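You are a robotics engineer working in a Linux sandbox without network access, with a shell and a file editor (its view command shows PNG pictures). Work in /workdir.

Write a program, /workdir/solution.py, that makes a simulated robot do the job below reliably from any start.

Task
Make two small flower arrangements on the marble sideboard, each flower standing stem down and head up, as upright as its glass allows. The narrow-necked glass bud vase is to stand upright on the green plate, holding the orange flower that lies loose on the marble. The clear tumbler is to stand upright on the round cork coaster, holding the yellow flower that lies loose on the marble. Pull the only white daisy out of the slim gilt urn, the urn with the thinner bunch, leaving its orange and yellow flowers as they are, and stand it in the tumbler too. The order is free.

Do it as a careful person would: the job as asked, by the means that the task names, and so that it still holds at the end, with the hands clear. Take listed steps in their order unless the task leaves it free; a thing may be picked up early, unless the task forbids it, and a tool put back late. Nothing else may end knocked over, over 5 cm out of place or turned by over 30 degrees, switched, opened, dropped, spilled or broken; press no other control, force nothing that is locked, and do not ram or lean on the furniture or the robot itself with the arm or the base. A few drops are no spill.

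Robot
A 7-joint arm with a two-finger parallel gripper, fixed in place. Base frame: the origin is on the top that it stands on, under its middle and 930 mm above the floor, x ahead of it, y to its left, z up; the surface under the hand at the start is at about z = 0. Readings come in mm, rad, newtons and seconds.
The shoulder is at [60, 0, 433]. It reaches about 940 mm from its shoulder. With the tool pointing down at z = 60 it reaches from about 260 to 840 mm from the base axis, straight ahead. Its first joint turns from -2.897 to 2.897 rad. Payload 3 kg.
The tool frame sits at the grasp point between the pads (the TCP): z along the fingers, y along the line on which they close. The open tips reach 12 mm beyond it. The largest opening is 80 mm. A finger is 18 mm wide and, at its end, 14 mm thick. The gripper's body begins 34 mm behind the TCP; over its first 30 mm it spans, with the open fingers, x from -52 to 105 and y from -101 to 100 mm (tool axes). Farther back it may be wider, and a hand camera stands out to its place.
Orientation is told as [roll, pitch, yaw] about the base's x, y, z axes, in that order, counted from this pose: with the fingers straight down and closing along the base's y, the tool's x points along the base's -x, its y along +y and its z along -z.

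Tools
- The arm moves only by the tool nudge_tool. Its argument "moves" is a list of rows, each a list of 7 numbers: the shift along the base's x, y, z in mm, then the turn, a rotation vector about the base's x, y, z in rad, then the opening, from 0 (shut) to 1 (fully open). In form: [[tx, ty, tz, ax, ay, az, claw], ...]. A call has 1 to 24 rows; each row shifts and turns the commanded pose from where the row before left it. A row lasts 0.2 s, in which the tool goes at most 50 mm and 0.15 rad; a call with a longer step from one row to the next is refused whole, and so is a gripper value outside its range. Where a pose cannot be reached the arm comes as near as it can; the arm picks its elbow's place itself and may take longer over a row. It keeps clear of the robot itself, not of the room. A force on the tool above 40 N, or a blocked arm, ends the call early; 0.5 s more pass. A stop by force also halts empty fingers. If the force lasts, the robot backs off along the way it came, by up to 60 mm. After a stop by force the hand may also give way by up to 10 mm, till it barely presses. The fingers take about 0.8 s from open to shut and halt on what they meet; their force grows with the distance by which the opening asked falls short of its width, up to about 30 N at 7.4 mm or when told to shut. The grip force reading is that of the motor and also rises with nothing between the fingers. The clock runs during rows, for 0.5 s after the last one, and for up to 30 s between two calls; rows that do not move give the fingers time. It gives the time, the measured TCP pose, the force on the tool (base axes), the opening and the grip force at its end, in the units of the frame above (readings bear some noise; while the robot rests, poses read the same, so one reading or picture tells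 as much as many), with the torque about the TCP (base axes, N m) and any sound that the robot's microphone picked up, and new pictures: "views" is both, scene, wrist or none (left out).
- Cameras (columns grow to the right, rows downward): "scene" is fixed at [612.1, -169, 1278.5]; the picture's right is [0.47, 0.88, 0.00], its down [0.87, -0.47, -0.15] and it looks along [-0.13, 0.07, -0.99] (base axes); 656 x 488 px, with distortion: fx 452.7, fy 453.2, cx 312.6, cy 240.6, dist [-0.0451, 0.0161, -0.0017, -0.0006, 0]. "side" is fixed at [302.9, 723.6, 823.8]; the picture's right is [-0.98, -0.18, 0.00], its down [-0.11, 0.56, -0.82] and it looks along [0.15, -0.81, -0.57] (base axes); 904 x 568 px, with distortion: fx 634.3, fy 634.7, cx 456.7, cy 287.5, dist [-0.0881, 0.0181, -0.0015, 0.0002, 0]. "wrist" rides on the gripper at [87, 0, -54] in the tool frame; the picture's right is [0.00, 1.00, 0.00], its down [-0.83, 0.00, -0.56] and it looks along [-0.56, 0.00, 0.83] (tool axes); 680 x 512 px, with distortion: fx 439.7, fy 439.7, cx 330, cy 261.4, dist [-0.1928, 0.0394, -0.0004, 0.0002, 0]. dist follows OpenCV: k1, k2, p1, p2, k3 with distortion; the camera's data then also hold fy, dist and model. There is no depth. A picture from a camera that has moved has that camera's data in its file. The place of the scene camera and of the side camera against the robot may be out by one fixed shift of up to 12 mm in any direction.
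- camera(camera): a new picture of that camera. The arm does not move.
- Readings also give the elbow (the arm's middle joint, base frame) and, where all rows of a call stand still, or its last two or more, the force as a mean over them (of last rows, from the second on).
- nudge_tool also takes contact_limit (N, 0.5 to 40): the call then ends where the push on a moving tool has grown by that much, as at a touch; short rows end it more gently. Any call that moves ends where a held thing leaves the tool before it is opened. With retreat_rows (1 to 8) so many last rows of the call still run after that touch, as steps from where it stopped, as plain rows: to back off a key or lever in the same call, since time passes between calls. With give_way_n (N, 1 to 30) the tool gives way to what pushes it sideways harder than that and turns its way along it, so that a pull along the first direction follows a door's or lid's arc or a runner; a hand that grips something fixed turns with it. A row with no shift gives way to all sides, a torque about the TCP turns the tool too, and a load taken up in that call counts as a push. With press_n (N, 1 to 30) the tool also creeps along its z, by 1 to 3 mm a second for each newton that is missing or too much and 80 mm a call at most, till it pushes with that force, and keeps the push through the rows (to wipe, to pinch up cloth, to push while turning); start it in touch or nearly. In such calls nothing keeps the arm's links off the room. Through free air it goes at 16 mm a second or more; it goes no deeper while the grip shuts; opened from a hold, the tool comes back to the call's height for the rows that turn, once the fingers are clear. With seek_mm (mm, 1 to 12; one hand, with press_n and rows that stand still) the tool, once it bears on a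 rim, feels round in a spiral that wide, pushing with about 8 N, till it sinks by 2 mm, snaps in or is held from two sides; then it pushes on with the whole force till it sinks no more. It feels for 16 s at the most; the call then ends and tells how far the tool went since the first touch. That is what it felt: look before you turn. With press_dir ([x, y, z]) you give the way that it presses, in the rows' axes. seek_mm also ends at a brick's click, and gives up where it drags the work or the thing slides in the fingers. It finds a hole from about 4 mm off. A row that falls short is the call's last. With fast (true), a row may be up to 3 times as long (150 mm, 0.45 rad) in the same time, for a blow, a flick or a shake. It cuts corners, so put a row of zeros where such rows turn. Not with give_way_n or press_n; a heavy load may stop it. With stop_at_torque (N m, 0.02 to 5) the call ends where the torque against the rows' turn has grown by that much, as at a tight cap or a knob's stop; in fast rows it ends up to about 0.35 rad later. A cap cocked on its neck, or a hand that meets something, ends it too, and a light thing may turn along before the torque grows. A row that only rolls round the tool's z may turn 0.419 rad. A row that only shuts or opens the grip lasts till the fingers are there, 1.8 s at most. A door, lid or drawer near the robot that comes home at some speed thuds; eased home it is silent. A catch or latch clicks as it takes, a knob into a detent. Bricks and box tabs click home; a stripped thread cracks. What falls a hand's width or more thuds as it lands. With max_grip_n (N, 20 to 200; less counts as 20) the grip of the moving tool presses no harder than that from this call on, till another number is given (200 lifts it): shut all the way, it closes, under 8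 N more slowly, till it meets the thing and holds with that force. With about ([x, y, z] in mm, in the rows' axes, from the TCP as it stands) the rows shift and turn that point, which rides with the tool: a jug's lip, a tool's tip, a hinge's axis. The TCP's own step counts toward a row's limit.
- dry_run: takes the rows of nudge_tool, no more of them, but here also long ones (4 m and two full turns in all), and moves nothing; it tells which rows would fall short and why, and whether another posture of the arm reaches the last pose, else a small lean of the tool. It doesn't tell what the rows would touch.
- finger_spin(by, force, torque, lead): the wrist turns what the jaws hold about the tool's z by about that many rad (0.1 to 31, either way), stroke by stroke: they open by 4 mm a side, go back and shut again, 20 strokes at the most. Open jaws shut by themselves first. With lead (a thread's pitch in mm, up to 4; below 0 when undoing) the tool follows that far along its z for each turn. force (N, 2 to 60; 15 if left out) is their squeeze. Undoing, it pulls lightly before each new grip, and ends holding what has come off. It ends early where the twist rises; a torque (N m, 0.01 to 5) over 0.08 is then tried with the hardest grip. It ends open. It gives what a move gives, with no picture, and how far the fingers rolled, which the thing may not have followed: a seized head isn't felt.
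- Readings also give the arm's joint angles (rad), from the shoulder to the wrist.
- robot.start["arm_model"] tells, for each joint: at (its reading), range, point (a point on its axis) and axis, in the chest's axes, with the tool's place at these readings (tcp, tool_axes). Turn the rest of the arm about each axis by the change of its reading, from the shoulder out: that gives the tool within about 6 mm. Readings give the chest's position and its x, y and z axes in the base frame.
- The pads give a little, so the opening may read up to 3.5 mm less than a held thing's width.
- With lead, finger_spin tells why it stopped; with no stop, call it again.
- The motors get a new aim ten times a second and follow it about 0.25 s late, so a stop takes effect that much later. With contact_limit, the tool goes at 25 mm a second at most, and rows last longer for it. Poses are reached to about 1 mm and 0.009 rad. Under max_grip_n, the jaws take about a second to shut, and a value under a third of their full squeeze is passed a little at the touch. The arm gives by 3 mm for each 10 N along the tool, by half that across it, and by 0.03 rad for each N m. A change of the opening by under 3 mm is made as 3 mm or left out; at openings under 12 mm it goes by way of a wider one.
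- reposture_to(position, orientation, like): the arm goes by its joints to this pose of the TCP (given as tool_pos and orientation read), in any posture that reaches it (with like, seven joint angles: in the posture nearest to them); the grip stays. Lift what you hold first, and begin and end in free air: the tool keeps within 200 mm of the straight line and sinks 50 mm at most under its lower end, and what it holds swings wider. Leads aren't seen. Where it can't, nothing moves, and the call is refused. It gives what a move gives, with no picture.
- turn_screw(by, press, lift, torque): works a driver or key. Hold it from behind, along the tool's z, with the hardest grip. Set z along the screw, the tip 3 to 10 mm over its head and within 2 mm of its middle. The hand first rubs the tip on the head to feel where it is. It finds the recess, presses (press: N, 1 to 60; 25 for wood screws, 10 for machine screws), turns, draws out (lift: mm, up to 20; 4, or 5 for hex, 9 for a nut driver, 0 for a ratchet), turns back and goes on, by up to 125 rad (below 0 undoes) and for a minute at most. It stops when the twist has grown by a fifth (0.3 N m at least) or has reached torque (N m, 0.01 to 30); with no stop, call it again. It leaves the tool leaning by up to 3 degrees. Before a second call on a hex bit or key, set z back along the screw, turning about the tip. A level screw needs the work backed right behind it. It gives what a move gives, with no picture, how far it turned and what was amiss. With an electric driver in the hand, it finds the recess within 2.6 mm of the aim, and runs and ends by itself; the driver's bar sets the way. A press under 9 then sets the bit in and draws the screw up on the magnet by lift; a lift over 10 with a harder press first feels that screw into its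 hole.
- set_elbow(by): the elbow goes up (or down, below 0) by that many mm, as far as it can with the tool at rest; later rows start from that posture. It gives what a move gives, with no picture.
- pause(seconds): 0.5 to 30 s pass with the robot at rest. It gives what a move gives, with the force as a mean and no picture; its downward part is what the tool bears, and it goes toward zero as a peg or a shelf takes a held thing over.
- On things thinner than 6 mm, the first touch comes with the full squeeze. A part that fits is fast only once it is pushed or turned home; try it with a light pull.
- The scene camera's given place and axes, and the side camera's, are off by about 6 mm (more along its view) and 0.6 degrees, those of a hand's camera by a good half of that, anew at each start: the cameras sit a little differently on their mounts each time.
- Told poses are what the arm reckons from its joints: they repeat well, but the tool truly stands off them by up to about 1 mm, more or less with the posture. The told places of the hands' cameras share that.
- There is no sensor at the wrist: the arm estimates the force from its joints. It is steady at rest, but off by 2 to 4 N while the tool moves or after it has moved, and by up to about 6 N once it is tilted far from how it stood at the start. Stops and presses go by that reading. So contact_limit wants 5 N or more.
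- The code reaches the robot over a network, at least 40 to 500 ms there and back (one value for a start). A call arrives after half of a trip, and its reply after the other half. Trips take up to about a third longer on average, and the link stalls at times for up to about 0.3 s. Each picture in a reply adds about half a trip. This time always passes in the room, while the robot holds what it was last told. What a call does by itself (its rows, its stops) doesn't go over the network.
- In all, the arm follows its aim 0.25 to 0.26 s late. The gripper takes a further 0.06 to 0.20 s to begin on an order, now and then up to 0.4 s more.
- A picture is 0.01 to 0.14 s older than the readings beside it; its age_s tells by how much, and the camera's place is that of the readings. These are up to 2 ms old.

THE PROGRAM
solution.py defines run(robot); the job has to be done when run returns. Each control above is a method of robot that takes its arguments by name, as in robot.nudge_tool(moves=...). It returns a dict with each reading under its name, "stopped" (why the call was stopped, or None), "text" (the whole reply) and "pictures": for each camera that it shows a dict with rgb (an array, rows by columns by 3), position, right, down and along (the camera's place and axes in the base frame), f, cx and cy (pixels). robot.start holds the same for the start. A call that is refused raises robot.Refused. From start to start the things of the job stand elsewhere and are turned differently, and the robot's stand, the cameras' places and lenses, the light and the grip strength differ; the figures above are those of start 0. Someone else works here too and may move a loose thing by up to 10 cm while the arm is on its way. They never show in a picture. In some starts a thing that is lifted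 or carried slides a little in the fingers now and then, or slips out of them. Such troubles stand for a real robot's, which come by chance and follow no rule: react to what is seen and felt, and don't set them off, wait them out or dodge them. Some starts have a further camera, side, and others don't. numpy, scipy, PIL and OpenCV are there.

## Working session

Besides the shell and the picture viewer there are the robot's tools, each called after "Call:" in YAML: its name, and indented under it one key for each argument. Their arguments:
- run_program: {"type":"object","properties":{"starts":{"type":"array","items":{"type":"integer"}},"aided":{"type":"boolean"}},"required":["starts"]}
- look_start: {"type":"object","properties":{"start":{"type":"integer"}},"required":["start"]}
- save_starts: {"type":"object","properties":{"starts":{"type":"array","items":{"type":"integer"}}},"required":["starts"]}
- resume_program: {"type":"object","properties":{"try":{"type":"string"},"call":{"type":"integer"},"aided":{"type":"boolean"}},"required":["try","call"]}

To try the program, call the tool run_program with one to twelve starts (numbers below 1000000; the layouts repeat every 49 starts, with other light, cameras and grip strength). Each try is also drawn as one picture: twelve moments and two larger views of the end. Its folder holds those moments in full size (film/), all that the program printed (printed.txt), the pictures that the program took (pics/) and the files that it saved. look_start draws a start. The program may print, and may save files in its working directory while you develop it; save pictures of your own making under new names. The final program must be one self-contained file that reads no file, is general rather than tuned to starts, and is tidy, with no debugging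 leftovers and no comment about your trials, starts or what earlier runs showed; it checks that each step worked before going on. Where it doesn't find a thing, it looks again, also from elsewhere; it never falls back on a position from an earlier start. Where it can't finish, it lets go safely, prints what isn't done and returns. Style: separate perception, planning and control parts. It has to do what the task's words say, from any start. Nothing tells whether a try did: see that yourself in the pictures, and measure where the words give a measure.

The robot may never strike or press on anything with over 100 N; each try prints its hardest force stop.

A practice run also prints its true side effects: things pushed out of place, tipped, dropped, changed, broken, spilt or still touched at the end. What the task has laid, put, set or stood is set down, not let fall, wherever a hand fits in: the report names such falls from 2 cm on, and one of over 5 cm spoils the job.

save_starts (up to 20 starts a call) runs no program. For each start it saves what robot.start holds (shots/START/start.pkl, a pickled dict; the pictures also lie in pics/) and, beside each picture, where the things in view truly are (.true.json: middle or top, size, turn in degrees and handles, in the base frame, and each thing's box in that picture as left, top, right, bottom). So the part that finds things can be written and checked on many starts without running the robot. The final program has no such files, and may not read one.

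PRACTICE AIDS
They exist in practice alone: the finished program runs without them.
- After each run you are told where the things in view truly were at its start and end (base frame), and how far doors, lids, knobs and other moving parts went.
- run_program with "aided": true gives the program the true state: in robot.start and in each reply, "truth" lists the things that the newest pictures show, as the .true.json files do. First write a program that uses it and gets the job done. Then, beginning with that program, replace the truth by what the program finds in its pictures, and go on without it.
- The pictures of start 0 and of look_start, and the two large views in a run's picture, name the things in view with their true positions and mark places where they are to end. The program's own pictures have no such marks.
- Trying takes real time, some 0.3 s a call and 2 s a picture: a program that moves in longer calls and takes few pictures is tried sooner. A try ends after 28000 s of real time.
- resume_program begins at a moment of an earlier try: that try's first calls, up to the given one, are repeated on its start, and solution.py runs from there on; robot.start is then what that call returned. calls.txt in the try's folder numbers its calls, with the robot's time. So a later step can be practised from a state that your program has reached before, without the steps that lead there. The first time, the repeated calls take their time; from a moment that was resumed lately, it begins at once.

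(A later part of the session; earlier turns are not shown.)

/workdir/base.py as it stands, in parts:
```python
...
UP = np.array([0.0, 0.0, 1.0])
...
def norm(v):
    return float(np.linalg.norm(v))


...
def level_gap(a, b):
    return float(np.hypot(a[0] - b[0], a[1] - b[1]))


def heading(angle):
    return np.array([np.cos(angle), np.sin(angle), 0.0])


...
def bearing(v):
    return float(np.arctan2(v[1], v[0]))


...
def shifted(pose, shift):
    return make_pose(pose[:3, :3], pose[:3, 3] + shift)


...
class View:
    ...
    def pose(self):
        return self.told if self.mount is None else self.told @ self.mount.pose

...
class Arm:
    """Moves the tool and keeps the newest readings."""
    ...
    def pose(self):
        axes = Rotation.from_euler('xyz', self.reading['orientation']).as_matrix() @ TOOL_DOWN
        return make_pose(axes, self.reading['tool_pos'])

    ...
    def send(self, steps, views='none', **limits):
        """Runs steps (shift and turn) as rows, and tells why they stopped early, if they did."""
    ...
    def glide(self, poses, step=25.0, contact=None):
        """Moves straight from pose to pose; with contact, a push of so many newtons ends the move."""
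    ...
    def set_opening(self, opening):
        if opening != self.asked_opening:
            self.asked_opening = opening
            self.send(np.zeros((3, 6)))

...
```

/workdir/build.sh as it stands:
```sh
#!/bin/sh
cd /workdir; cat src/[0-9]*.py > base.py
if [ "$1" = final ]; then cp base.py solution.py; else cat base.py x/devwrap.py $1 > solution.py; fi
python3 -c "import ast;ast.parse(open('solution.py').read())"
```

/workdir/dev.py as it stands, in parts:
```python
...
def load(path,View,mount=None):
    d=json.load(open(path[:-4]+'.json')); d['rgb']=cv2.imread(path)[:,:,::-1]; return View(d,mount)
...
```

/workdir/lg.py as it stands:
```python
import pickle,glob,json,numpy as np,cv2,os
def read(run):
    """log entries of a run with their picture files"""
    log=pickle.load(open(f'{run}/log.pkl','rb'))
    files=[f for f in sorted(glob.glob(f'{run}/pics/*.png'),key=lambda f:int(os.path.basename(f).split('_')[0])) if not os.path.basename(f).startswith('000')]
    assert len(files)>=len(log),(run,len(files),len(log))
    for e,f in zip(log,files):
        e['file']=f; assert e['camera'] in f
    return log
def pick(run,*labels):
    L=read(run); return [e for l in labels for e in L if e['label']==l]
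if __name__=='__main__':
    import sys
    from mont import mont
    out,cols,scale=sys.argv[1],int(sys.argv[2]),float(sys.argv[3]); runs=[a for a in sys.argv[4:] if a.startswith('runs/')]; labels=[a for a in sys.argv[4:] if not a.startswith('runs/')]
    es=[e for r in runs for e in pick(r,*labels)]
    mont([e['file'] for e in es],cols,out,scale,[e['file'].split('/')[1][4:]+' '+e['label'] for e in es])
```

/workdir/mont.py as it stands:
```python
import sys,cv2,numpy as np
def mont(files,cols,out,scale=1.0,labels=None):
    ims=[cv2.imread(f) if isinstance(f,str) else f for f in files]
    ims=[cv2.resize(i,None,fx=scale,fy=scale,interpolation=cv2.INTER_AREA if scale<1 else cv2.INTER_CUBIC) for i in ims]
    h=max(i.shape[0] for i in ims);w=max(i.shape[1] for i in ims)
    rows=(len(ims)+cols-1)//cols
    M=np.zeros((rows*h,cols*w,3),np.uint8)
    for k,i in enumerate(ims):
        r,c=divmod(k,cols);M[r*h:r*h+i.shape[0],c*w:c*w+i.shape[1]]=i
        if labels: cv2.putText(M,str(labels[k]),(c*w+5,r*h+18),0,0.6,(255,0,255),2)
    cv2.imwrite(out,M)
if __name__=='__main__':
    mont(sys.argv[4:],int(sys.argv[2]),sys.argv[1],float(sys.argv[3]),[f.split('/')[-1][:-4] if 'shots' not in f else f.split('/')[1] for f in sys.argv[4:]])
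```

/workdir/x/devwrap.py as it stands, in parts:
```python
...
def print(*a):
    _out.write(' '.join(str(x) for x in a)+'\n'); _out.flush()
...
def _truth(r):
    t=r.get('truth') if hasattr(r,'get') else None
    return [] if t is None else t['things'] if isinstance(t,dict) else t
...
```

```bash
cd /workdir && grep -H "FINAL" runs/071_*/dev.txt | cut -c5-220; python3 mont.py m.png 2 0.5 runs/071_start1014/film.png runs/071_start198/film.png; ls runs/071_start198/film runs/071_start1014/film; cat runs/071_start198/printed.txt | head
```

```text
/071_start1014/dev.txt:   FINAL {'name': 'spare silk marigold', 'centre': [551.0, -139.0, 114.0], 'size': [47.0, 45.0, 230.0], 'yaw': 24.0, 'tilt': 44, 'foot_top_z': [14.0, 215.0]}
/071_start1020/dev.txt:   FINAL {'name': 'spare silk marigold', 'centre': [598.0, -186.0, 114.0], 'size': [47.0, 45.0, 230.0], 'yaw': -78.0, 'tilt': 45, 'foot_top_z': [12.0, 217.0]}
/071_start192/dev.txt:   FINAL {'name': 'spare silk marigold', 'centre': [666.0, -128.0, 118.0], 'size': [47.0, 45.0, 230.0], 'yaw': -36.0, 'tilt': 34, 'foot_top_z': [5.0, 232.0]}
/071_start193/dev.txt:   FINAL {'name': 'spare silk marigold', 'centre': [345.0, -570.0, 121.0], 'size': [47.0, 45.0, 230.0], 'yaw': -61.0, 'tilt': 35, 'foot_top_z': [10.0, 232.0]}
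/071_start196/dev.txt:   FINAL {'name': 'spare silk marigold', 'centre': [689.0, -188.0, 132.0], 'size': [47.0, 45.0, 230.0], 'yaw': 39.0, 'tilt': 5, 'foot_top_z': [16.0, 249.0]}
/071_start198/dev.txt:   FINAL {'name': 'spare silk marigold', 'centre': [343.0, -650.0, 109.0], 'size': [47.0, 45.0, 230.0], 'yaw': -24.0, 'tilt': 40, 'foot_top_z': [6.0, 213.0]}
/071_start199/dev.txt:   FINAL {'name': 'spare silk marigold', 'centre': [473.0, -263.0, 108.0], 'size': [47.0, 45.0, 230.0], 'yaw': -11.0, 'tilt': 39, 'foot_top_z': [5.0, 211.0]}
runs/071_start1014/film:
00_0s.png
01_20s.png
02_44s.png
03_67s.png
04_91s.png
05_120s.png
06_155s.png
07_206s.png
08_256s.png
09_319s.png
10_395s.png
11_477s.png

runs/071_start198/film:
00_0s.png
01_10s.png
02_36s.png
03_54s.png
04_79s.png
05_98s.png
06_125s.png
07_149s.png
08_185s.png
09_219s.png
10_277s.png
11_316s.png
```

```bash
cd /workdir && python3 - <<'E'
import lg,numpy as np
from mont import mont
fs=[];ls=[]
for r,ks in (('071_start194',(61,62,63,64,65)),('071_start197',(64,65,66,67,68))):
    L=lg.read('runs/'+r)
    for k in ks:
        e=L[k]; print(r,e['label'],e['t'],e['pose'][:3,3].round(),e['pose'][:3,2].round(2),[(t['name'][-8:],t['centre'],t.get('tilt')) for t in e['things'] if 'centre' in t and t['name']!='bud vase'])
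        if k!=ks[1]: fs.append(e['file']); ls.append(r[9:]+' '+e['label'])
mont(fs,4,'m.png',0.5,ls)
E
grep -n "LOOSE 61" -A14 runs/071_start194/dev.txt | cut -c1-200; grep -n "LOOSE 44" -A14 runs/071_start195/dev.txt | cut -c1-200
```

```text
071_start194 61 follow_flower<seat_flower 366.7 [468. 388. 183.] [ 0.74 -0.62  0.27] [('marigold', [350.0, 328.0, 13.0], 85), ('tumbler', [504.0, 357.0, 52.0], 0), ('lk daisy', [581.0, 358.0, 104.0], 39), ('marigold', [478.0, 380.0, 131.0], 5), ('coaster', [509.0, 353.0, 3.0], 0), ('de plate', [605.0, 635.0, 10.0], 0)]
071_start194 62 insert_flower 369.9 [468. 388. 183.] [ 0.74 -0.62  0.27] [('marigold', [350.0, 328.0, 13.0], 85), ('tumbler', [504.0, 357.0, 52.0], 0), ('lk daisy', [581.0, 357.0, 104.0], 39), ('marigold', [478.0, 388.0, 117.0], 31), ('coaster', [509.0, 353.0, 3.0], 0), ('de plate', [605.0, 635.0, 10.0], 0)]
071_start194 63 insert_flower 374.8 [468. 388. 183.] [ 0.74 -0.62  0.27] [('marigold', [350.0, 328.0, 13.0], 85), ('tumbler', [504.0, 357.0, 52.0], 0), ('lk daisy', [581.0, 357.0, 104.0], 39), ('marigold', [478.0, 388.0, 117.0], 31), ('coaster', [509.0, 353.0, 3.0], 0), ('de plate', [605.0, 635.0, 10.0], 0)]
071_start194 64 look<locate 394.7 [467. 541. 386.] [ 0.33 -0.41 -0.85] [('marigold', [350.0, 328.0, 13.0], 85), ('tumbler', [504.0, 357.0, 52.0], 0), ('lk daisy', [581.0, 357.0, 104.0], 39), ('marigold', [331.0, 883.0, -912.0], 85), ('lk daisy', [818.0, 614.0, 253.0], 1), ('lk daisy', [780.0, 714.0, 251.0], 1)]
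071_start194 65 look<locate 402.4 [349. 506. 360.] [ 0.32 -0.71 -0.62] [('marigold', [350.0, 328.0, 13.0], 85), ('tumbler', [504.0, 357.0, 52.0], 0), ('lk daisy', [581.0, 357.0, 104.0], 39), ('marigold', [331.0, 883.0, -912.0], 85), ('coaster', [509.0, 353.0, 3.0], 0)]
071_start197 64 follow_flower<seat_flower 385.3 [ 662. -190.  190.] [ 0.56 -0.81  0.15] [('marigold', [480.0, -16.0, 13.0], 85), ('tumbler', [691.0, -230.0, 52.0], 0), ('lk daisy', [625.0, -273.0, 103.0], 41), ('marigold', [671.0, -202.0, 131.0], 7), ('coaster', [691.0, -233.0, 3.0], 0), ('de plate', [712.0, -17.0, 10.0], 0), ('lk daisy', [1012.0, -145.0, 253.0], 1)]
071_start197 65 insert_flower 388.3 [ 662. -190.  190.] [ 0.56 -0.81  0.15] [('marigold', [480.0, -16.0, 13.0], 85), ('tumbler', [691.0, -230.0, 52.0], 0), ('lk daisy', [625.0, -273.0, 103.0], 41), ('marigold', [662.0, -196.0, 122.0], 25), ('coaster', [691.0, -233.0, 3.0], 0), ('de plate', [712.0, -17.0, 10.0], 0), ('lk daisy', [1012.0, -145.0, 253.0], 1)]
071_start197 66 insert_flower 393.2 [ 662. -190.  190.] [ 0.56 -0.81  0.15] [('marigold', [480.0, -16.0, 13.0], 85), ('tumbler', [691.0, -230.0, 52.0], 0), ('lk daisy', [625.0, -273.0, 103.0], 41), ('marigold', [663.0, -196.0, 122.0], 25), ('coaster', [691.0, -233.0, 3.0], 0), ('de plate', [712.0, -17.0, 10.0], 0), ('lk daisy', [1012.0, -145.0, 253.0], 1)]
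071_start197 67 look<locate 407.5 [ 550. -106.  386.] [ 0.19 -0.49 -0.85] [('marigold', [480.0, -16.0, 13.0], 85), ('tumbler', [691.0, -230.0, 52.0], 0), ('lk daisy', [405.0, -303.0, 22.0], 90), ('marigold', [515.0, -203.0, 13.0], 85)]
071_start197 68 look<locate 414.1 [638. -20. 360.] [ 0.46 -0.64 -0.62] [('marigold', [480.0, -16.0, 13.0], 85), ('tumbler', [691.0, -230.0, 52.0], 0), ('lk daisy', [405.0, -303.0, 22.0], 90), ('marigold', [515.0, -203.0, 13.0], 85), ('de plate', [712.0, -17.0, 10.0], 0)]
159:   LOOSE 61 az 140 hand -180 turn -135.0 tilt 5 31 31 [-12.1  -6.2  -8.7] [-12.1  -6.2  -8.7]
160-   [64 look<locate] t 395 open 79.8
161-      spot tumbler True [504.3 356.1   6. ] err [ 0.3 -0.9]
162-   [65 look<locate] t 402 open 79.8
163-      spot tumbler True [504.6 356.3   6. ] err [ 0.6 -0.7]
164-      spot cork coaster True [508.9 352.   -0. ] err [-0.1 -1. ]
165-      spot cork coaster True [509.  352.3  -0. ] err [-0.  -0.7]
166-      match white daisy tumbler 2 0.57 0.78 tilt 39.7 tip [-32.    0.1   0.6] true tilt 39 off [-35.2  -2.6   2.7]
167-      match yellow flower tumbler 2 0.22 0.00 tilt 34.3 tip [31.7  4.5  0. ] 
168-   [66 look<study] t 412 open 79.8
169-      match yellow flower tumbler 3 0.14 0.01 tilt 33.8 tip [ 11.5 -29.9   0. ] 
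170-   [67 look<study] t 423 open 79.8
171-      match yellow flower tumbler 4 0.11 0.01 tilt 34.3 tip [31.7  4.5  0. ] 
172-Setback: not seen in the tumbler: yellow flower.
173-search  t 423 cpu 29 mount [ 2.5  0.4 -5.3  0.1  0.  -0.1]
122:   LOOSE 44 az 150 hand -180 turn -4.0 tilt 3 3 3 [ 1.7 -0.5  1.3] [ 1.7 -0.5  1.3]
123-   [47 follow_flower<approach_glass] t 277 open 1.2
124-      track [-5.  -0.2  0.4 -0.3  2.6] 0.27 tilt 3.0 true tilt 3 off [ 1.9 -1.7 -0.1]
125-   [48 look<locate] t 284 open 0.9
126-      spot tumbler True [607.6 365.3   6. ] err [-1.4 -0.7]
127-   [49 follow_flower<approach_glass] t 285 open 0.9
128-      track [ 5.8  0.  -9.  -0.6  0.6] 0.09 tilt 84.8 true tilt 78 off [ -8.4 -17.1   9.5]
129-      begin the tumbler cost 5.6 posture off 0.03
130-   [50 follow_flower<approach_glass] t 291 open 0.4
131-      track [ -1.7  -0.1 -13.   -0.6  -2.4] 0.06 tilt None None
132-Setback: the yellow flower has slipped.
133-search  t 293 cpu 19 mount [-0.5 -1.4  4.4 -0.4 -0.2  0. ]
134-      begin a lookout cost 0.6 posture off 0.57
135-   [51 surveys<search] t 301 open 32.4
136-   [52 surveys<search] t 302 open 32.4
```

View /workdir/m.png

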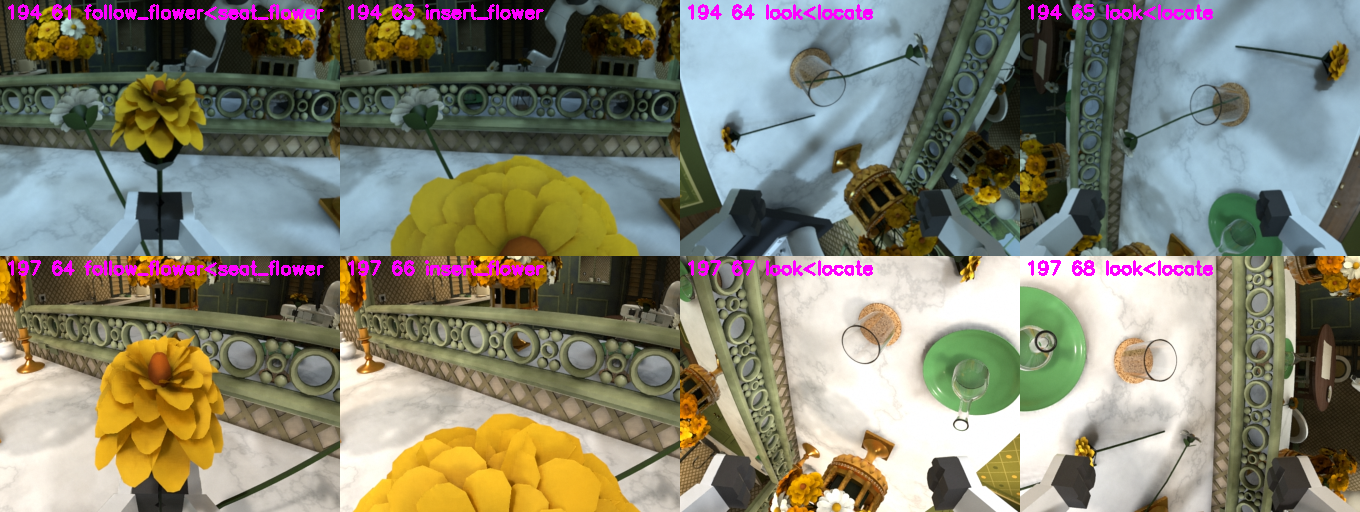

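```bash
cd /workdir && cat t93.py; cat > t94.py <<'E'
import glob,pickle,numpy as np,collections
rows=[]
for d in sorted(glob.glob('runs/0[2-7]*_start*')):
    try: L=pickle.load(open(d+'/log.pkl','rb'))
    except Exception: continue
    if d.startswith('runs/071'): continue
    for i in range(len(L)-2):
        e,n=L[i],L[i+1]
        if e.get('held')=='yellow flower' and n.get('held') is None and e['pose'][2,3]<230 and 'follow' in e['label']:
            g=[t for t in e['things'] if t['name']=='tumbler' and 'centre' in t]
            if not g: continue
            g=np.array(g[0]['centre']); 
            ys=[t for t in e['things'] if 'marigold' in t['name'] and 'centre' in t and np.hypot(*(np.array(t['centre'])-g)[:2])<60]
            if not ys: continue
            y=ys[0]; out=(np.array(y['centre'])-g)[:2]; out/=np.linalg.norm(out); z=e['pose'][:2,2]/np.linalg.norm(e['pose'][:2,2])
            hand=np.degrees(np.arccos(np.clip(out@z,-1,1)))
            had=any(t['name']=='silk daisy' and 'centre' in t and t['centre'][2]<150 for t in e['things'])
            res=None;dz=None
            for m in L[i+1:i+4]:
                c=[t for t in m['things'] if 'marigold' in t['name'] and 'centre' in t and np.hypot(*(np.array(t['centre'])-g)[:2])<110 and t['centre'][2]>60]
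                if c and res is None: res=c[0]['tilt']
                c=[t for t in m['things'] if t['name']=='silk daisy' and 'centre' in t and t['centre'][2]<150]
                if c and dz is None: dz=c[0]['tilt']
            rows.append((d[5:],i,round(hand),y['tilt'],res,had,dz))
for lo,hi in((0,50),(50,130),(130,181)):
    r=[x for x in rows if lo<=x[2]<hi and x[0]>='030']
    bad=[x for x in r if x[4] is None or x[4]>12]
    print(lo,hi,len(r),len(bad)); 
    for x in bad: print('   ',x)
    print('   tilt at release',sorted(collections.Counter(x[3] for x in r).items()))
E
python3 t94.py
```

```text
import glob,pickle,numpy as np,re
rows=[]
for r in sorted(glob.glob('runs/0[4-9]*')):
    try: L=pickle.load(open(r+'/log.pkl','rb'))
    except Exception: continue
    src=open(r+'/solution.py').read(); seat=re.search(r'YELLOW: Seat\(([\d.]+), ([\d.]+)',src)
    if not seat: continue
    for k,e in enumerate(L):
        if e['held']=='yellow flower' and e['label'].endswith('follow_flower<seat_flower'):
            T=lambda e:[t for t in e['things'] if t['name']=='tumbler' and 'centre' in t]
            before=[T(x)[0] for x in L[:k-1] if T(x)]; now=T(e); after=[x for x in L[k+1:k+4] if T(x)]
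            if not before or not after: continue
            c0=np.array(before[-1]['centre']); c1=np.array(T(after[0])[0]['centre'])
            ys=[t for x in after for t in x['things'] if t['name']=='spare silk marigold' and np.hypot(*(np.array(t['centre'])-c1)[:2])<110 and t['centre'][2]>60]
            rows.append((r[5:],seat[1],now and now[0].get('tilt'),now and (np.array(now[0]['centre'])-c0).tolist(),round(np.hypot(*(c1-c0)[:2]),1),ys and ys[0]['tilt']))
import collections
print(len(rows),collections.Counter((x[1],str(x[2]),'fell' if not x[5] or x[5]>10 else 'ok') for x in rows))
for x in rows:
    if (x[2] and x[2]>0) or not x[5] or x[5]>10: print(x)
0 50 13 1
    ('054_start132', 42, 0, 4, None, True, 39)
   tilt at release [(3, 12), (4, 1)]
50 130 0 0
   tilt at release []
130 181 140 10
    ('036_start14', 42, 135, 3, 41, True, 39)
    ('036_start14', 57, 179, 1, 39, True, 39)
    ('036_start25', 44, 136, 3, 41, True, 39)
    ('041_start106', 42, 180, 3, 31, True, 40)
    ('063_start147', 44, 180, 3, 45, True, 79)
    ('063_start154', 47, 179, 3, 39, True, 39)
    ('063_start156', 43, 177, 3, 39, True, 39)
    ('064_start161', 43, 179, 3, 40, True, 39)
    ('064_start165', 43, 179, 3, 41, True, 39)
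    ('065_start170', 44, 180, 3, 44, True, 40)
   tilt at release [(1, 2), (2, 9), (3, 117), (4, 11), (5, 1)]
```

```bash
cd /workdir && python3 - <<'E'
import lg
for r,k in (('1014',82),('1020',82),('192',84),('193',61),('194',61),('197',64),('1014',45),('196',81)):
    L=lg.read('runs/071_start'+r); print(r,L[k]['file'],L[k]['t'],L[k]['pose'][:3,2].round(2))
E
sed -n 205,212p runs/071_start194/calls.txt | cut -c1-150; grep -n "Setback" -B3 runs/071_start192/dev.txt | cut -c1-170 | head -30
cat > x/back.py <<'E'


VARIANT=[(75,45)]
def run(robot):
    arm=Arm(robot); arm.asked_opening=0.0
    p0=arm.pose; back=heading(bearing(-p0[:3,2])); side=np.cross(UP,back)
    def look(tag):
        arm.send(np.zeros((1,6)),views='wrist')
        th=[t for t in _truth(arm.reading) if 'centre' in t and t['name'] in('tumbler','spare silk marigold','silk daisy') and level_gap(np.array(t['centre']),p0[:3,3])<200 and t['centre'][2]<200]
        f=lambda c:np.round([(c-p0[:3,3])@back,(c-p0[:3,3])@side,c[2]]).astype(int).tolist()
        print(tag,f(arm.pose[:3,3]),[(t['name'][-5:],f(np.array(t['centre'])),t.get('tilt')) for t in th])
    arm.set_opening(80.0); look('open')
    last=np.zeros(2)
    for b,s in VARIANT:
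        n=max(1,int(norm(np.array([b,s])-last)/STEP))
        for k in range(1,n+1):
            q=last+(np.array([b,s])-last)*k/n
            arm.glide([shifted(p0,back*q[0]-UP*q[1])],12.0); look('back')
        last=np.array([b,s],float)
STEP=20
VARIANT=[(75,45),(175,45)]
E
./build.sh x/back.py
```

```text
1014 runs/071_start1014/pics/287_wrist.png 445.4 [ 0.64 -0.76  0.11]
1020 runs/071_start1020/pics/284_wrist.png 498.0 [ 0.08 -0.9   0.43]
192 runs/071_start192/pics/291_wrist.png 462.3 [ 0.08 -0.93  0.35]
193 runs/071_start193/pics/222_wrist.png 343.1 [ 0.09 -0.99  0.12]
194 runs/071_start194/pics/219_wrist.png 366.7 [ 0.74 -0.62  0.27]
197 runs/071_start197/pics/235_wrist.png 385.3 [ 0.56 -0.81  0.15]
1014 runs/071_start1014/pics/179_wrist.png 264.9 [ 0.51 -0.86 -0.06]
196 runs/071_start196/pics/291_wrist.png 472.7 [ 0.64 -0.76  0.12]
205 415.5 s reposture_to
206 416.8 s reposture_to
207 419.0 s reposture_to
208 421.9 s reposture_to
209 422.9 s nudge_tool
210 425.5 s reposture_to
211 427.0 s reposture_to
212 428.5 s reposture_to
103-   [38 look<study] t 223 open 32.5
104-      match white daisy None 2 0.48 0.13 tilt 131.7 tip [ 680.1 -189.9  165.4] 
105-      match white daisy None 1 0.95 0.64 tilt 90.0 tip [ 618.5 -221.1    2.5] true tilt 39 off [ -85.2  -82.6 -100.5]
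106:Setback: no way was found to take the white daisy.
--
109-   [40 look<study] t 236 open 32.5
110-      match white daisy None 2 0.05 0.00 tilt 120.0 tip [ 554.  -146.7  168. ] 
111-      match white daisy None 1 0.96 0.33 tilt 80.2 tip [ 676.8 -155.2    8.5] true tilt 39 off [  6.6  84.1 -74.9]
112:Setback: no way was found to take the white daisy.
--
115-   [42 look<study] t 248 open 32.5
116-      match white daisy None 2 0.04 0.13 tilt 129.1 tip [ 596.8 -146.7  171.8] 
117-      match white daisy None 1 0.43 0.99 tilt 90.0 tip [ 694.5 -321.8    2.5] true tilt 39 off [  39.8 -258.  -100.5]
118:Setback: no way was found to take the white daisy.
--
129-   [46 look<study] t 276 open 32.5
130-      match white daisy None 4 0.24 0.19 tilt 125.9 tip [ 697.3 -403.4  182.1] 
131-      match white daisy None 1 0.00 0.00
132:Setback: the white daisy is not where it was.
```

```bash
cd /workdir && sed -n 84,146p runs/071_start192/dev.txt | cut -c1-170; sed -n 95,152p src/28_observer.py; for r in 1014:445.4 1020:498.0 192:462.3 193:343.1 194:366.7 197:385.3; do grep " ${r#*:} s" runs/071_start${r%:*}/calls.txt; done
```

```text
   [32 follow_flower<steer] t 184 open 2.0
      track [  0.3   0.2 -14.3   0.4  -4.4] 0.08 tilt 40.5 true tilt 38 off [ 36.  -10.3   8.8]
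   [33 follow_flower<steer] t 187 open 2.0
      track [  0.3   0.2 -15.3   0.5  -3.8] 0.08 tilt 39.7 true tilt 38 off [35.1 -9.6  7.6]
   [34 follow_flower<seat_flower] t 190 open 2.0
      track [ -4.2  -0.1 -23.1   0.7  -5.4] 0.08 tilt 47.3 true tilt 40 off [ 44.9 -11.8  15.2]
inspect tumbler t 197 cpu 17 mount [-0.  -0.1 -1.6 -0.3 -0.   0.3]
      begin a place to look from cost 2.8 posture off 0.02
   [35 look<locate] t 201 open 80.0
      spot tumbler True [ 664.1 -179.8    6. ] err [-0.9  1.2]
      begin a place to look from cost 4.0 posture off 0.00
   [36 look<locate] t 209 open 80.0
      spot tumbler True [ 664.3 -179.5    6. ] err [-0.7  1.5]
      spot cork coaster True [ 664.1 -181.4    0. ] err [0.1 2.6]
      spot cork coaster True [ 664.4 -181.7    0. ] err [0.4 2.3]
pick_flower white daisy t 209 cpu 18 mount [ 0.  -0.2 -1.7 -0.3 -0.   0.3]
      begin a place to look from cost 2.7 posture off 0.01
   [37 look<study] t 214 open 32.5
      begin a place to look from cost 4.5 posture off 0.05
   [38 look<study] t 223 open 32.5
      match white daisy None 2 0.48 0.13 tilt 131.7 tip [ 680.1 -189.9  165.4] 
      match white daisy None 1 0.95 0.64 tilt 90.0 tip [ 618.5 -221.1    2.5] true tilt 39 off [ -85.2  -82.6 -100.5]
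Setback: no way was found to take the white daisy.
pick_flower white daisy t 223 cpu 19 mount [ 0.  -0.2 -1.7 -0.3 -0.   0.3]
   [39 look<study] t 228 open 32.5
   [40 look<study] t 236 open 32.5
      match white daisy None 2 0.05 0.00 tilt 120.0 tip [ 554.  -146.7  168. ] 
      match white daisy None 1 0.96 0.33 tilt 80.2 tip [ 676.8 -155.2    8.5] true tilt 39 off [  6.6  84.1 -74.9]
Setback: no way was found to take the white daisy.
pick_flower white daisy t 236 cpu 20 mount [ 0.  -0.2 -1.7 -0.3 -0.   0.3]
   [41 look<study] t 243 open 32.5
   [42 look<study] t 248 open 32.5
      match white daisy None 2 0.04 0.13 tilt 129.1 tip [ 596.8 -146.7  171.8] 
      match white daisy None 1 0.43 0.99 tilt 90.0 tip [ 694.5 -321.8    2.5] true tilt 39 off [  39.8 -258.  -100.5]
Setback: no way was found to take the white daisy.
pick_flower white daisy t 248 cpu 21 mount [ 0.  -0.2 -1.7 -0.3 -0.   0.3]
   [43 look<study] t 254 open 32.5
   [44 look<study] t 261 open 32.5
      match white daisy None 2 0.27 0.37 tilt 126.0 tip [ 698.8 -401.4  183.9] true tilt 39 off [  30.3 -293.2   13.6]
      match white daisy None 1 0.31 0.20 tilt 81.4 tip [504.6 -72.    2.5] true tilt 39 off [-11.8   1.9 -83.4]
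      begin a place to look from cost 6.8 posture off 0.06
   [45 look<study] t 270 open 32.5
      match white daisy None 3 0.33 0.25 tilt 125.4 tip [ 697.2 -403.6  181.5] true tilt 39 off [  27.1 -294.    12.2]
      match white daisy None 1 0.54 0.06 tilt 90.0 tip [952.5 -86.7   2.5] 
      begin a place to look from cost 8.3 posture off 0.05
   [46 look<study] t 276 open 32.5
      match white daisy None 4 0.24 0.19 tilt 125.9 tip [ 697.3 -403.4  182.1] 
      match white daisy None 1 0.00 0.00
Setback: the white daisy is not where it was.
search  t 276 cpu 24 mount [ 0.  -0.2 -1.7 -0.3 -0.   0.3]
   [47 surveys<search] t 287 open 32.5
   [48 surveys<search] t 288 open 32.5
   [49 surveys<search] t 290 open 32.5
      match white daisy slim urn 3 0.68 0.00 tilt 0.9 tip [34.5 18.1  0. ] 
      match white daisy tumbler 3 0.13 0.87 tilt 38.6 tip [26.1 -5.   0. ] true tilt 39 off [30.2 -7.9  4.5]
pick_flower yellow flower t 290 cpu 25 mount [ 0.  -0.2 -1.7 -0.3 -0.   0.3]
   [50 look<study] t 297 open 32.5
      begin a place to look from cost 2.5 posture off 0.19
   [51 look<study] t 303 open 32.5
      match yellow flower None 2 0.93 0.58 tilt 84.8 tip [ 360.  -129.5    2.5] true tilt 85 off [-0.4  0.5 -0.2]
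   [52 pick_flower] t 312 open 32.5
      shows_flower True
      match yellow flower None 3 0.89 0.69 tilt 84.8 tip [ 360.  -129.4    2.5] true tilt 85 off [-0.4  0.6 -0.2]
                return True
        return False

    def lies_still(self, support, view):
        """Whether the colour of a half hidden support fits its believed place about as well as any near it."""
        chart = Chart.around(self.layout.places[support], 3 * support.radius, support.radius / 16)
        colour, seen = chart.lay(view, view.glaze if support is PLATE else view.cork, support.height)
        evidence = ((colour > 0.35) - np.float32(0.35)) * seen
        fit = filtered(evidence, chart.ring(-chart.pitch, 0.94 * support.radius))
        return fit[48, 48] > fit[16:81, 16:81].max() - 0.08

    def search_round(self, thing, views):
        circles = [find_circle(view, thing, self.layout) for view in views]
        found = [(circle, view) for circle, view in zip(circles, views) if circle and is_plain(circle, thing)]
        if found:
            circle, best = max(found, key=lambda pair: pair[0].share + 0.3 * pair[1].trust)
            self.note(thing, best, circle)
            for view in views:
                if view is not best and view.mount:
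                    self.spot(thing, view)

    def search_aslant(self, views):
        """Searches the plate's edge for the tumbler, if that is missing."""
        if TUMBLER in self.missing and self.layout.knows(PLATE):
            edge = circle_points(self.layout.places[PLATE], PLATE.radius, 12)
            self.find_aslant([view for view in self.past_urns(views) if view.mount], edge, 2)

    def match_flower(self, kind, views, holder, least, others, near=None):
        """A flower of some shape in a holder or lying, maybe near a guess, apart from other flowers."""
        if holder is not SLIM_URN:
            heads = [ball_points(other.head, HEAD_RADIUS) for other in others if kind is not DAISY or not holder]
            views = [view.without(heads) for view in self.past_urns(views)]
        layout = self.layout
        about = near.head if near else layout.floor_of(holder)[0] + UP * 180 if holder else layout.marble.along * 450
        search = FlowerSearch(views, layout, kind, holder, about, others)
        if holder:
            guesses = search.standing_guesses()
        else:
            guesses = search.shaken(near.frame[None], 15.0, 5000) if near else search.lying_guesses()
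            guesses = np.concatenate([guesses, search.upended(guesses)]) if len(views) > 1 else guesses
        flower, stem, head = search.best(guesses)
        stem = head if holder is SLIM_URN else stem     # the bunch hides it
        return flower if head > 0.2 and stem > least / 3 and stem + head > least else None

    def measure_flower(self, kind, views, holder):
        """Measures a flower from near, in a holder or else lying, and tells whether it was seen."""
        flowers = self.layout.flowers
        others = [flower for flower in flowers.values() if flower.kind is not kind]
        if holder:
            flower = self.match_flower(kind, views, holder, FROM_NEAR, others)
        else:
            flower = (self.match_flower(kind, views, None, FROM_NEAR, others, flowers[kind])
                      or self.match_flower(kind, views[-1:], None, FROM_NEAR, others))
            if flower and kind is not DAISY and not may_be(kind, petal_hue(views, flower)):
                return False
        if flower:
            flowers[kind] = flower
        return flower is not None
247 445.4 s nudge_tool
239 498.0 s nudge_tool
251 462.3 s nudge_tool
186 343.1 s nudge_tool
181 366.7 s nudge_tool
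196 385.3 s nudge_tool
```

Call:
resume_program:
  try: "071_start194"
  call: 181
  aided: true

```text
start 194: the program ran to its end; ended at 391 s after 20 calls; force stops 0; side effects: spare flower leans, it doesn't stand upright; picture: runs/072_start194/film.png
truly, at the start (base frame, mm): spare silk marigold middle [350.0, 328.0, 13.0], turned -135.0 degrees; bud vase top [492.0, 205.0, 12.0], turned -118.0 degrees; bud vase middle [492.0, 205.0, 75.0], turned -118.0 degrees; side plate top [605.0, 635.0, 6.0], turned 152.0 degrees; tumbler middle [781.0, 482.0, 46.0], turned -111.0 degrees; coaster top [509.0, 352.0, 6.0], turned 146.0 degrees; silk daisy middle [335.0, 3.0, 319.0], turned -135.0 degrees; tumbler top [781.0, 482.0, 12.0], turned -111.0 degrees; spare silk marigold middle [266.0, 243.0, 13.0], turned -135.0 degrees; silk marigold middle [402.0, 83.0, 288.0], turned -135.0 degrees; silk marigold middle [364.0, 93.0, 289.0], turned -135.0 degrees; silk marigold middle [456.0, 43.0, 282.0], turned -135.0 degrees; silk marigold middle [469.0, -1.0, 285.0], turned -135.0 degrees; silk marigold middle [449.0, -56.0, 288.0], turned -135.0 degrees; silk marigold middle [303.0, -26.0, 287.0], turned -135.0 degrees; silk marigold middle [390.0, -82.0, 283.0], turned -135.0 degrees
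truly, at the end (base frame, mm): spare silk marigold middle [350.0, 328.0, 13.0], turned -135.0 degrees; bud vase top [606.0, 636.0, 18.0], turned 162.0 degrees; bud vase middle [606.0, 636.0, 81.0], turned 162.0 degrees; side plate top [605.0, 635.0, 6.0], turned 152.0 degrees; tumbler middle [504.0, 357.0, 52.0], turned -135.0 degrees; coaster top [509.0, 353.0, 6.0], turned 146.0 degrees; silk daisy middle [581.0, 357.0, 104.0], turned 50.0 degrees; tumbler top [504.0, 357.0, 18.0], turned -135.0 degrees; spare silk marigold middle [469.0, 392.0, 115.0], turned 25.0 degrees; coaster middle [509.0, 353.0, 3.0], turned 146.0 degrees; silver drawer ring middle [224.0, 434.0, -97.0], turned to 0.0 degrees (shut 0.0, open 120.0); drawer key middle [428.0, 619.0, -88.0], turned to -0.0 degrees (shut 0.0, open 90.0); side plate middle [605.0, 635.0, 10.0], turned 152.0 degrees; silver drawer middle [583.0, 478.0, -116.0], slid to 0.0 (shut 0.0, open 400.0); silk marigold middle [401.0, 95.0, 251.0], turned -135.0 degrees; silk marigold middle [322.0, 69.0, 251.0], turned -135.0 degrees
truly, parts that move: crystal drop turns from -50 (shut) to 50 (open) degrees: 0 at the start, 0 to 0 on the way, 0 at the end; silver drawer slides from 0 (shut) to 400 (open) mm: 0 at the start, 0 to 0 on the way, 0 at the end; silver drawer ring turns from 0 (shut) to 120 (open) degrees: 0 at the start, 0 to 0 on the way, 0 at the end; drawer key turns from 0 (shut) to 90 (open) degrees: -0 at the start, -0 to -0 on the way, -0 at the end
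```

Call:
resume_program:
  try: "071_start197"
  call: 196
  aided: true

```text
start 197: the program ran to its end; ended at 409 s after 20 calls; force stops 0; side effects: spare flower leans, it doesn't stand upright; picture: runs/073_start197/film.png
truly, at the start (base frame, mm): spare silk marigold middle [480.0, -16.0, 13.0], turned 180.0 degrees; bud vase top [487.0, -188.0, 12.0], turned 88.0 degrees; bud vase middle [487.0, -188.0, 75.0], turned 88.0 degrees; side plate top [712.0, -17.0, 6.0], turned 103.0 degrees; tumbler middle [902.0, -102.0, 46.0], turned -102.0 degrees; coaster top [691.0, -234.0, 6.0], turned 20.0 degrees; silk daisy middle [238.0, -235.0, 319.0], turned -180.0 degrees; tumbler top [902.0, -102.0, 12.0], turned -102.0 degrees; spare silk marigold middle [360.0, -16.0, 13.0], turned 180.0 degrees; silk marigold middle [323.0, -192.0, 289.0], turned -180.0 degrees; silk marigold middle [343.0, -226.0, 288.0], turned 180.0 degrees; silk marigold middle [250.0, -178.0, 278.0], turned 180.0 degrees; silk marigold middle [276.0, -180.0, 251.0], turned 180.0 degrees; silk marigold middle [350.0, -216.0, 251.0], turned 180.0 degrees; silk marigold middle [353.0, -293.0, 282.0], turned -180.0 degrees; silk marigold middle [223.0, -184.0, 252.0], turned 179.0 degrees
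truly, at the end (base frame, mm): spare silk marigold middle [480.0, -16.0, 13.0], turned 180.0 degrees; bud vase top [712.0, -18.0, 18.0], turned 88.0 degrees; bud vase middle [712.0, -18.0, 81.0], turned 88.0 degrees; side plate top [712.0, -17.0, 6.0], turned 103.0 degrees; tumbler middle [691.0, -230.0, 52.0], turned -147.0 degrees; coaster top [691.0, -233.0, 6.0], turned 21.0 degrees; silk daisy middle [626.0, -275.0, 105.0], turned -100.0 degrees; tumbler top [691.0, -230.0, 18.0], turned -147.0 degrees; spare silk marigold middle [660.0, -188.0, 117.0], turned 56.0 degrees; side plate middle [712.0, -17.0, 10.0], turned 103.0 degrees; coaster middle [691.0, -233.0, 3.0], turned 21.0 degrees; silk marigold middle [350.0, -216.0, 251.0], turned 180.0 degrees; silk marigold middle [353.0, -261.0, 251.0], turned -180.0 degrees; silver drawer middle [750.0, -74.0, -116.0], slid to 0.0 (shut 0.0, open 400.0); silver drawer ring middle [465.0, 148.0, -97.0], turned to 0.0 degrees (shut 0.0, open 120.0); silk marigold middle [276.0, -180.0, 251.0], turned 180.0 degrees
truly, parts that move: silver drawer slides from 0 (shut) to 400 (open) mm: 0 at the start, 0 to 0 on the way, 0 at the end; drawer key turns from 0 (shut) to 90 (open) degrees: -0 at the start, -0 to -0 on the way, -0 at the end; silver drawer ring turns from 0 (shut) to 120 (open) degrees: 0 at the start, 0 to 0 on the way, 0 at the end; candle drawer ring turns from 0 (shut) to 120 (open) degrees: 0 at the start, 0 to 0 on the way, 0 at the end
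```

```bash
cd /workdir && for d in runs/072_* runs/073_*; do echo == $d; grep -v '^   \[' $d/dev.txt | cut -c1-170; done
```

```text
== runs/072_start194
open [0, 0, 183] [('igold', [51, 122, 13], 85), ('mbler', [-48, 1, 52], 0), ('daisy', [-107, -50, 104], 39), ('igold', [-7, -7, 117], 31)]
back [19, 1, 172] [('igold', [51, 122, 13], 85), ('mbler', [-48, 1, 52], 0), ('daisy', [-107, -50, 104], 39), ('igold', [0, -2, 115], 41)]
back [37, 0, 161] [('igold', [51, 122, 13], 85), ('mbler', [-48, 1, 52], 0), ('daisy', [-107, -49, 104], 39), ('igold', [1, -4, 115], 45)]
back [56, 0, 149] [('igold', [51, 122, 13], 85), ('mbler', [-48, 1, 52], 0), ('daisy', [-107, -49, 104], 39), ('igold', [1, -4, 115], 45)]
back [75, 0, 139] [('igold', [51, 122, 13], 85), ('mbler', [-48, 1, 52], 0), ('daisy', [-107, -49, 104], 39), ('igold', [1, -4, 115], 45)]
back [95, 0, 139] [('igold', [51, 122, 13], 85), ('mbler', [-48, 1, 52], 0), ('daisy', [-107, -49, 104], 39), ('igold', [1, -4, 115], 45)]
back [115, 0, 138] [('igold', [51, 122, 13], 85), ('mbler', [-48, 1, 52], 0), ('daisy', [-107, -49, 104], 39), ('igold', [1, -4, 115], 45)]
back [135, 0, 138] [('igold', [51, 122, 13], 85), ('mbler', [-48, 1, 52], 0), ('daisy', [-107, -49, 104], 39), ('igold', [1, -4, 115], 45)]
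back [155, 0, 138] [('igold', [51, 122, 13], 85), ('mbler', [-48, 1, 52], 0), ('daisy', [-107, -49, 104], 39), ('igold', [1, -4, 115], 45)]
back [174, 0, 139] [('igold', [51, 122, 13], 85), ('mbler', [-48, 1, 52], 0), ('daisy', [-107, -49, 104], 39), ('igold', [1, -4, 115], 45)]
== runs/073_start197
open [0, 0, 190] [('mbler', [-49, 0, 52], 0), ('daisy', [-46, 78, 103], 41), ('igold', [-5, 3, 122], 25)]
back [18, 0, 179] [('mbler', [-49, 0, 52], 0), ('daisy', [-46, 78, 103], 41), ('igold', [0, 3, 121], 35)]
back [38, 0, 167] [('mbler', [-49, 0, 52], 0), ('daisy', [-48, 79, 104], 41), ('igold', [3, 2, 118], 44)]
back [56, 0, 157] [('mbler', [-49, 0, 52], 0), ('daisy', [-48, 79, 105], 41), ('igold', [3, 1, 117], 46)]
back [75, 0, 145] [('mbler', [-49, 0, 52], 0), ('daisy', [-48, 79, 105], 41), ('igold', [3, 1, 117], 46)]
back [95, 1, 145] [('mbler', [-49, 0, 52], 0), ('daisy', [-48, 79, 105], 41), ('igold', [3, 1, 117], 46)]
back [115, 0, 145] [('mbler', [-49, 0, 52], 0), ('daisy', [-48, 79, 105], 41), ('igold', [3, 1, 117], 46)]
back [135, 0, 145] [('mbler', [-49, 0, 52], 0), ('daisy', [-48, 79, 105], 41), ('igold', [3, 1, 117], 46)]
back [155, -1, 145] [('mbler', [-49, 0, 52], 0), ('daisy', [-48, 79, 105], 41), ('igold', [3, 1, 117], 46)]
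back [175, 0, 145] [('mbler', [-49, 0, 52], 0), ('daisy', [-48, 79, 105], 41), ('igold', [3, 1, 117], 46)]
```

```bash
cd /workdir && cat > x/back.py <<'E'


def run(robot):
    arm=Arm(robot); arm.asked_opening=0.0
    p0=arm.pose; back=heading(bearing(-p0[:3,2])); side=np.cross(UP,back)
    def look(tag):
        arm.send(np.zeros((1,6)),views='wrist')
        th=[t for t in _truth(arm.reading) if 'centre' in t and t['name'] in('tumbler','spare silk marigold','silk daisy') and level_gap(np.array(t['centre']),p0[:3,3])<300 and t['centre'][2]<200]
        f=lambda c:np.round([(c-p0[:3,3])@back,(c-p0[:3,3])@side,c[2]]).astype(int).tolist()
        print(tag,f(arm.pose[:3,3]),[(t['name'][-5:],f(np.array(t['centre'])),t.get('tilt')) for t in th])
    arm.set_opening(80.0)
    P=lambda b,s:shifted(p0,back*b-UP*s)
    if SLOW: arm.glide([P(75,45)],SLOW)
    arm.glide([P(75,45),P(175,45)],12.0); look('back')
SLOW=0
E
./build.sh x/back.py
```

```text
(no output)
```

Call:
resume_program:
  try: "071_start194"
  call: 181
  aided: true

```text
start 194: the program ran to its end; ended at 374 s after 3 calls; force stops 0; side effects: spare flower leans, it doesn't stand upright; picture: runs/074_start194/film.png
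truly, at the start (base frame, mm): spare silk marigold middle [350.0, 328.0, 13.0], turned -135.0 degrees; bud vase top [492.0, 205.0, 12.0], turned -118.0 degrees; bud vase middle [492.0, 205.0, 75.0], turned -118.0 degrees; side plate top [605.0, 635.0, 6.0], turned 152.0 degrees; tumbler middle [781.0, 482.0, 46.0], turned -111.0 degrees; coaster top [509.0, 352.0, 6.0], turned 146.0 degrees; silk daisy middle [335.0, 3.0, 319.0], turned -135.0 degrees; tumbler top [781.0, 482.0, 12.0], turned -111.0 degrees; spare silk marigold middle [266.0, 243.0, 13.0], turned -135.0 degrees; silk marigold middle [402.0, 83.0, 288.0], turned -135.0 degrees; silk marigold middle [364.0, 93.0, 289.0], turned -135.0 degrees; silk marigold middle [456.0, 43.0, 282.0], turned -135.0 degrees; silk marigold middle [469.0, -1.0, 285.0], turned -135.0 degrees; silk marigold middle [449.0, -56.0, 288.0], turned -135.0 degrees; silk marigold middle [303.0, -26.0, 287.0], turned -135.0 degrees; silk marigold middle [390.0, -82.0, 283.0], turned -135.0 degrees
truly, at the end (base frame, mm): spare silk marigold middle [350.0, 328.0, 13.0], turned -135.0 degrees; bud vase top [606.0, 636.0, 18.0], turned 162.0 degrees; bud vase middle [606.0, 636.0, 81.0], turned 162.0 degrees; side plate top [605.0, 635.0, 6.0], turned 152.0 degrees; tumbler middle [504.0, 357.0, 52.0], turned -135.0 degrees; coaster top [509.0, 353.0, 6.0], turned 146.0 degrees; silk daisy middle [581.0, 358.0, 104.0], turned 50.0 degrees; tumbler top [504.0, 357.0, 18.0], turned -135.0 degrees; spare silk marigold middle [468.0, 392.0, 116.0], turned 26.0 degrees; coaster middle [509.0, 353.0, 3.0], turned 146.0 degrees; silver drawer ring middle [224.0, 434.0, -97.0], turned to 0.0 degrees (shut 0.0, open 120.0); drawer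 key middle [428.0, 619.0, -88.0], turned to -0.0 degrees (shut 0.0, open 90.0); side plate middle [605.0, 635.0, 10.0], turned 152.0 degrees; silver drawer middle [583.0, 478.0, -116.0], slid to 0.0 (shut 0.0, open 400.0); silk marigold middle [401.0, 95.0, 251.0], turned -135.0 degrees; silk marigold middle [322.0, 69.0, 251.0], turned -135.0 degrees
truly, parts that move: silver drawer slides from 0 (shut) to 400 (open) mm: 0 at the start, 0 to 0 on the way, 0 at the end; drawer key turns from 0 (shut) to 90 (open) degrees: -0 at the start, -0 to -0 on the way, -0 at the end; silver drawer ring turns from 0 (shut) to 120 (open) degrees: 0 at the start, 0 to 0 on the way, 0 at the end
```

Call:
resume_program:
  try: "071_start197"
  call: 196
  aided: true

```text
start 197: the program ran to its end; ended at 393 s after 3 calls; force stops 0; side effects: spare flower leans, it doesn't stand upright; picture: runs/075_start197/film.png
truly, at the start (base frame, mm): spare silk marigold middle [480.0, -16.0, 13.0], turned 180.0 degrees; bud vase top [487.0, -188.0, 12.0], turned 88.0 degrees; bud vase middle [487.0, -188.0, 75.0], turned 88.0 degrees; side plate top [712.0, -17.0, 6.0], turned 103.0 degrees; tumbler middle [902.0, -102.0, 46.0], turned -102.0 degrees; coaster top [691.0, -234.0, 6.0], turned 20.0 degrees; silk daisy middle [238.0, -235.0, 319.0], turned -180.0 degrees; tumbler top [902.0, -102.0, 12.0], turned -102.0 degrees; spare silk marigold middle [360.0, -16.0, 13.0], turned 180.0 degrees; silk marigold middle [323.0, -192.0, 289.0], turned -180.0 degrees; silk marigold middle [343.0, -226.0, 288.0], turned 180.0 degrees; silk marigold middle [250.0, -178.0, 278.0], turned 180.0 degrees; silk marigold middle [276.0, -180.0, 251.0],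 turned 180.0 degrees; silk marigold middle [350.0, -216.0, 251.0], turned 180.0 degrees; silk marigold middle [353.0, -293.0, 282.0], turned -180.0 degrees; silk marigold middle [223.0, -184.0, 252.0], turned 179.0 degrees
truly, at the end (base frame, mm): spare silk marigold middle [480.0, -16.0, 13.0], turned 180.0 degrees; bud vase top [712.0, -18.0, 18.0], turned 88.0 degrees; bud vase middle [712.0, -18.0, 81.0], turned 88.0 degrees; tumbler middle [691.0, -230.0, 52.0], turned -147.0 degrees; coaster top [691.0, -233.0, 6.0], turned 21.0 degrees; silk daisy middle [626.0, -275.0, 104.0], turned -100.0 degrees; tumbler top [691.0, -230.0, 18.0], turned -147.0 degrees; spare silk marigold middle [661.0, -188.0, 117.0], turned 66.0 degrees; side plate middle [712.0, -17.0, 10.0], turned 103.0 degrees; coaster middle [691.0, -233.0, 3.0], turned 21.0 degrees; silk marigold middle [350.0, -216.0, 251.0], turned 180.0 degrees; silk marigold middle [353.0, -261.0, 251.0], turned -180.0 degrees; silver drawer middle [750.0, -74.0, -116.0], slid to 0.0 (shut 0.0, open 400.0); silver drawer ring middle [465.0, 148.0, -97.0], turned to 0.0 degrees (shut 0.0, open 120.0); silk marigold middle [276.0, -180.0, 251.0], turned 180.0 degrees; silk marigold middle [343.0, -226.0, 288.0], turned 180.0 degrees
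truly, parts that move: silver drawer slides from 0 (shut) to 400 (open) mm: 0 at the start, 0 to 0 on the way, 0 at the end; silver drawer ring turns from 0 (shut) to 120 (open) degrees: 0 at the start, 0 to 0 on the way, 0 at the end; drawer key turns from 0 (shut) to 90 (open) degrees: -0 at the start, -0 to -0 on the way, -0 at the end
```

```bash
cd /workdir && for d in runs/074_* runs/075_*; do echo == $d; grep -v '^   \[' $d/dev.txt | cut -c1-170; done
```

```text
== runs/074_start194
back [175, 1, 139] [('igold', [51, 122, 13], 85), ('mbler', [-48, 1, 52], 0), ('daisy', [-107, -50, 104], 39), ('igold', [2, -3, 116], 45)]
== runs/075_start197
back [175, 0, 145] [('igold', [247, 51, 13], 85), ('mbler', [-49, 0, 52], 0), ('daisy', [-48, 79, 104], 41), ('igold', [3, 0, 117], 45)]
```

Call:
resume_program:
  try: "068_start1014"
  call: 148
  aided: true

```text
start 1014: the program ran to its end; ended at 274 s after 3 calls; force stops 0; side effects: spare flower leans, it doesn't stand upright; picture: runs/076_start1014/film.png
truly, at the start (base frame, mm): spare silk marigold middle [380.0, -16.0, 13.0], turned 180.0 degrees; bud vase top [397.0, -235.0, 12.0], turned -133.0 degrees; bud vase middle [397.0, -235.0, 75.0], turned -133.0 degrees; side plate top [602.0, 36.0, 6.0], turned -19.0 degrees; tumbler middle [841.0, -115.0, 46.0], turned -54.0 degrees; coaster top [581.0, -180.0, 6.0], turned -152.0 degrees; silk daisy middle [138.0, -235.0, 319.0], turned -180.0 degrees; tumbler top [841.0, -115.0, 12.0], turned -54.0 degrees; spare silk marigold middle [260.0, -16.0, 13.0], turned 180.0 degrees; silk marigold middle [223.0, -192.0, 289.0], turned -180.0 degrees; silk marigold middle [243.0, -226.0, 288.0], turned 180.0 degrees; silk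 marigold middle [150.0, -178.0, 278.0], turned 180.0 degrees; silk marigold middle [250.0, -216.0, 251.0], turned 180.0 degrees; silk marigold middle [253.0, -293.0, 282.0], turned -180.0 degrees; silk marigold middle [176.0, -180.0, 251.0], turned 180.0 degrees; silk marigold middle [253.0, -261.0, 251.0], turned -180.0 degrees
truly, at the end (base frame, mm): spare silk marigold middle [380.0, -16.0, 13.0], turned 180.0 degrees; bud vase top [604.0, 36.0, 18.0], turned 178.0 degrees; bud vase middle [604.0, 36.0, 81.0], turned 178.0 degrees; tumbler middle [577.0, -176.0, 52.0], turned -74.0 degrees; coaster top [581.0, -180.0, 6.0], turned -152.0 degrees; silk daisy middle [537.0, -242.0, 104.0], turned -74.0 degrees; tumbler top [577.0, -176.0, 18.0], turned -74.0 degrees; spare silk marigold middle [559.0, -126.0, 118.0], turned 9.0 degrees; side plate middle [602.0, 36.0, 10.0], turned -19.0 degrees; coaster middle [581.0, -180.0, 3.0], turned -152.0 degrees; silver drawer ring middle [365.0, 148.0, -97.0], turned to 0.0 degrees (shut 0.0, open 120.0); drawer key middle [640.0, 134.0, -88.0], turned to -0.0 degrees (shut 0.0, open 90.0); silk marigold middle [250.0, -216.0, 251.0], turned 180.0 degrees; silver drawer middle [650.0, -74.0, -116.0], slid to 0.0 (shut 0.0, open 400.0); silk marigold middle [253.0, -261.0, 251.0], turned -180.0 degrees; silk marigold middle [223.0, -192.0, 289.0], turned -180.0 degrees
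truly, parts that move: silver drawer slides from 0 (shut) to 400 (open) mm: 0 at the start, 0 to 0 on the way, 0 at the end; silver drawer ring turns from 0 (shut) to 120 (open) degrees: 0 at the start, 0 to 0 on the way, 0 at the end; drawer key turns from 0 (shut) to 90 (open) degrees: -0 at the start, -0 to -0 on the way, -0 at the end
```

```bash
cd /workdir && sed -i 's/^SLOW=0/SLOW=3.0/' x/back.py && ./build.sh x/back.py
```

```text
(no output)
```

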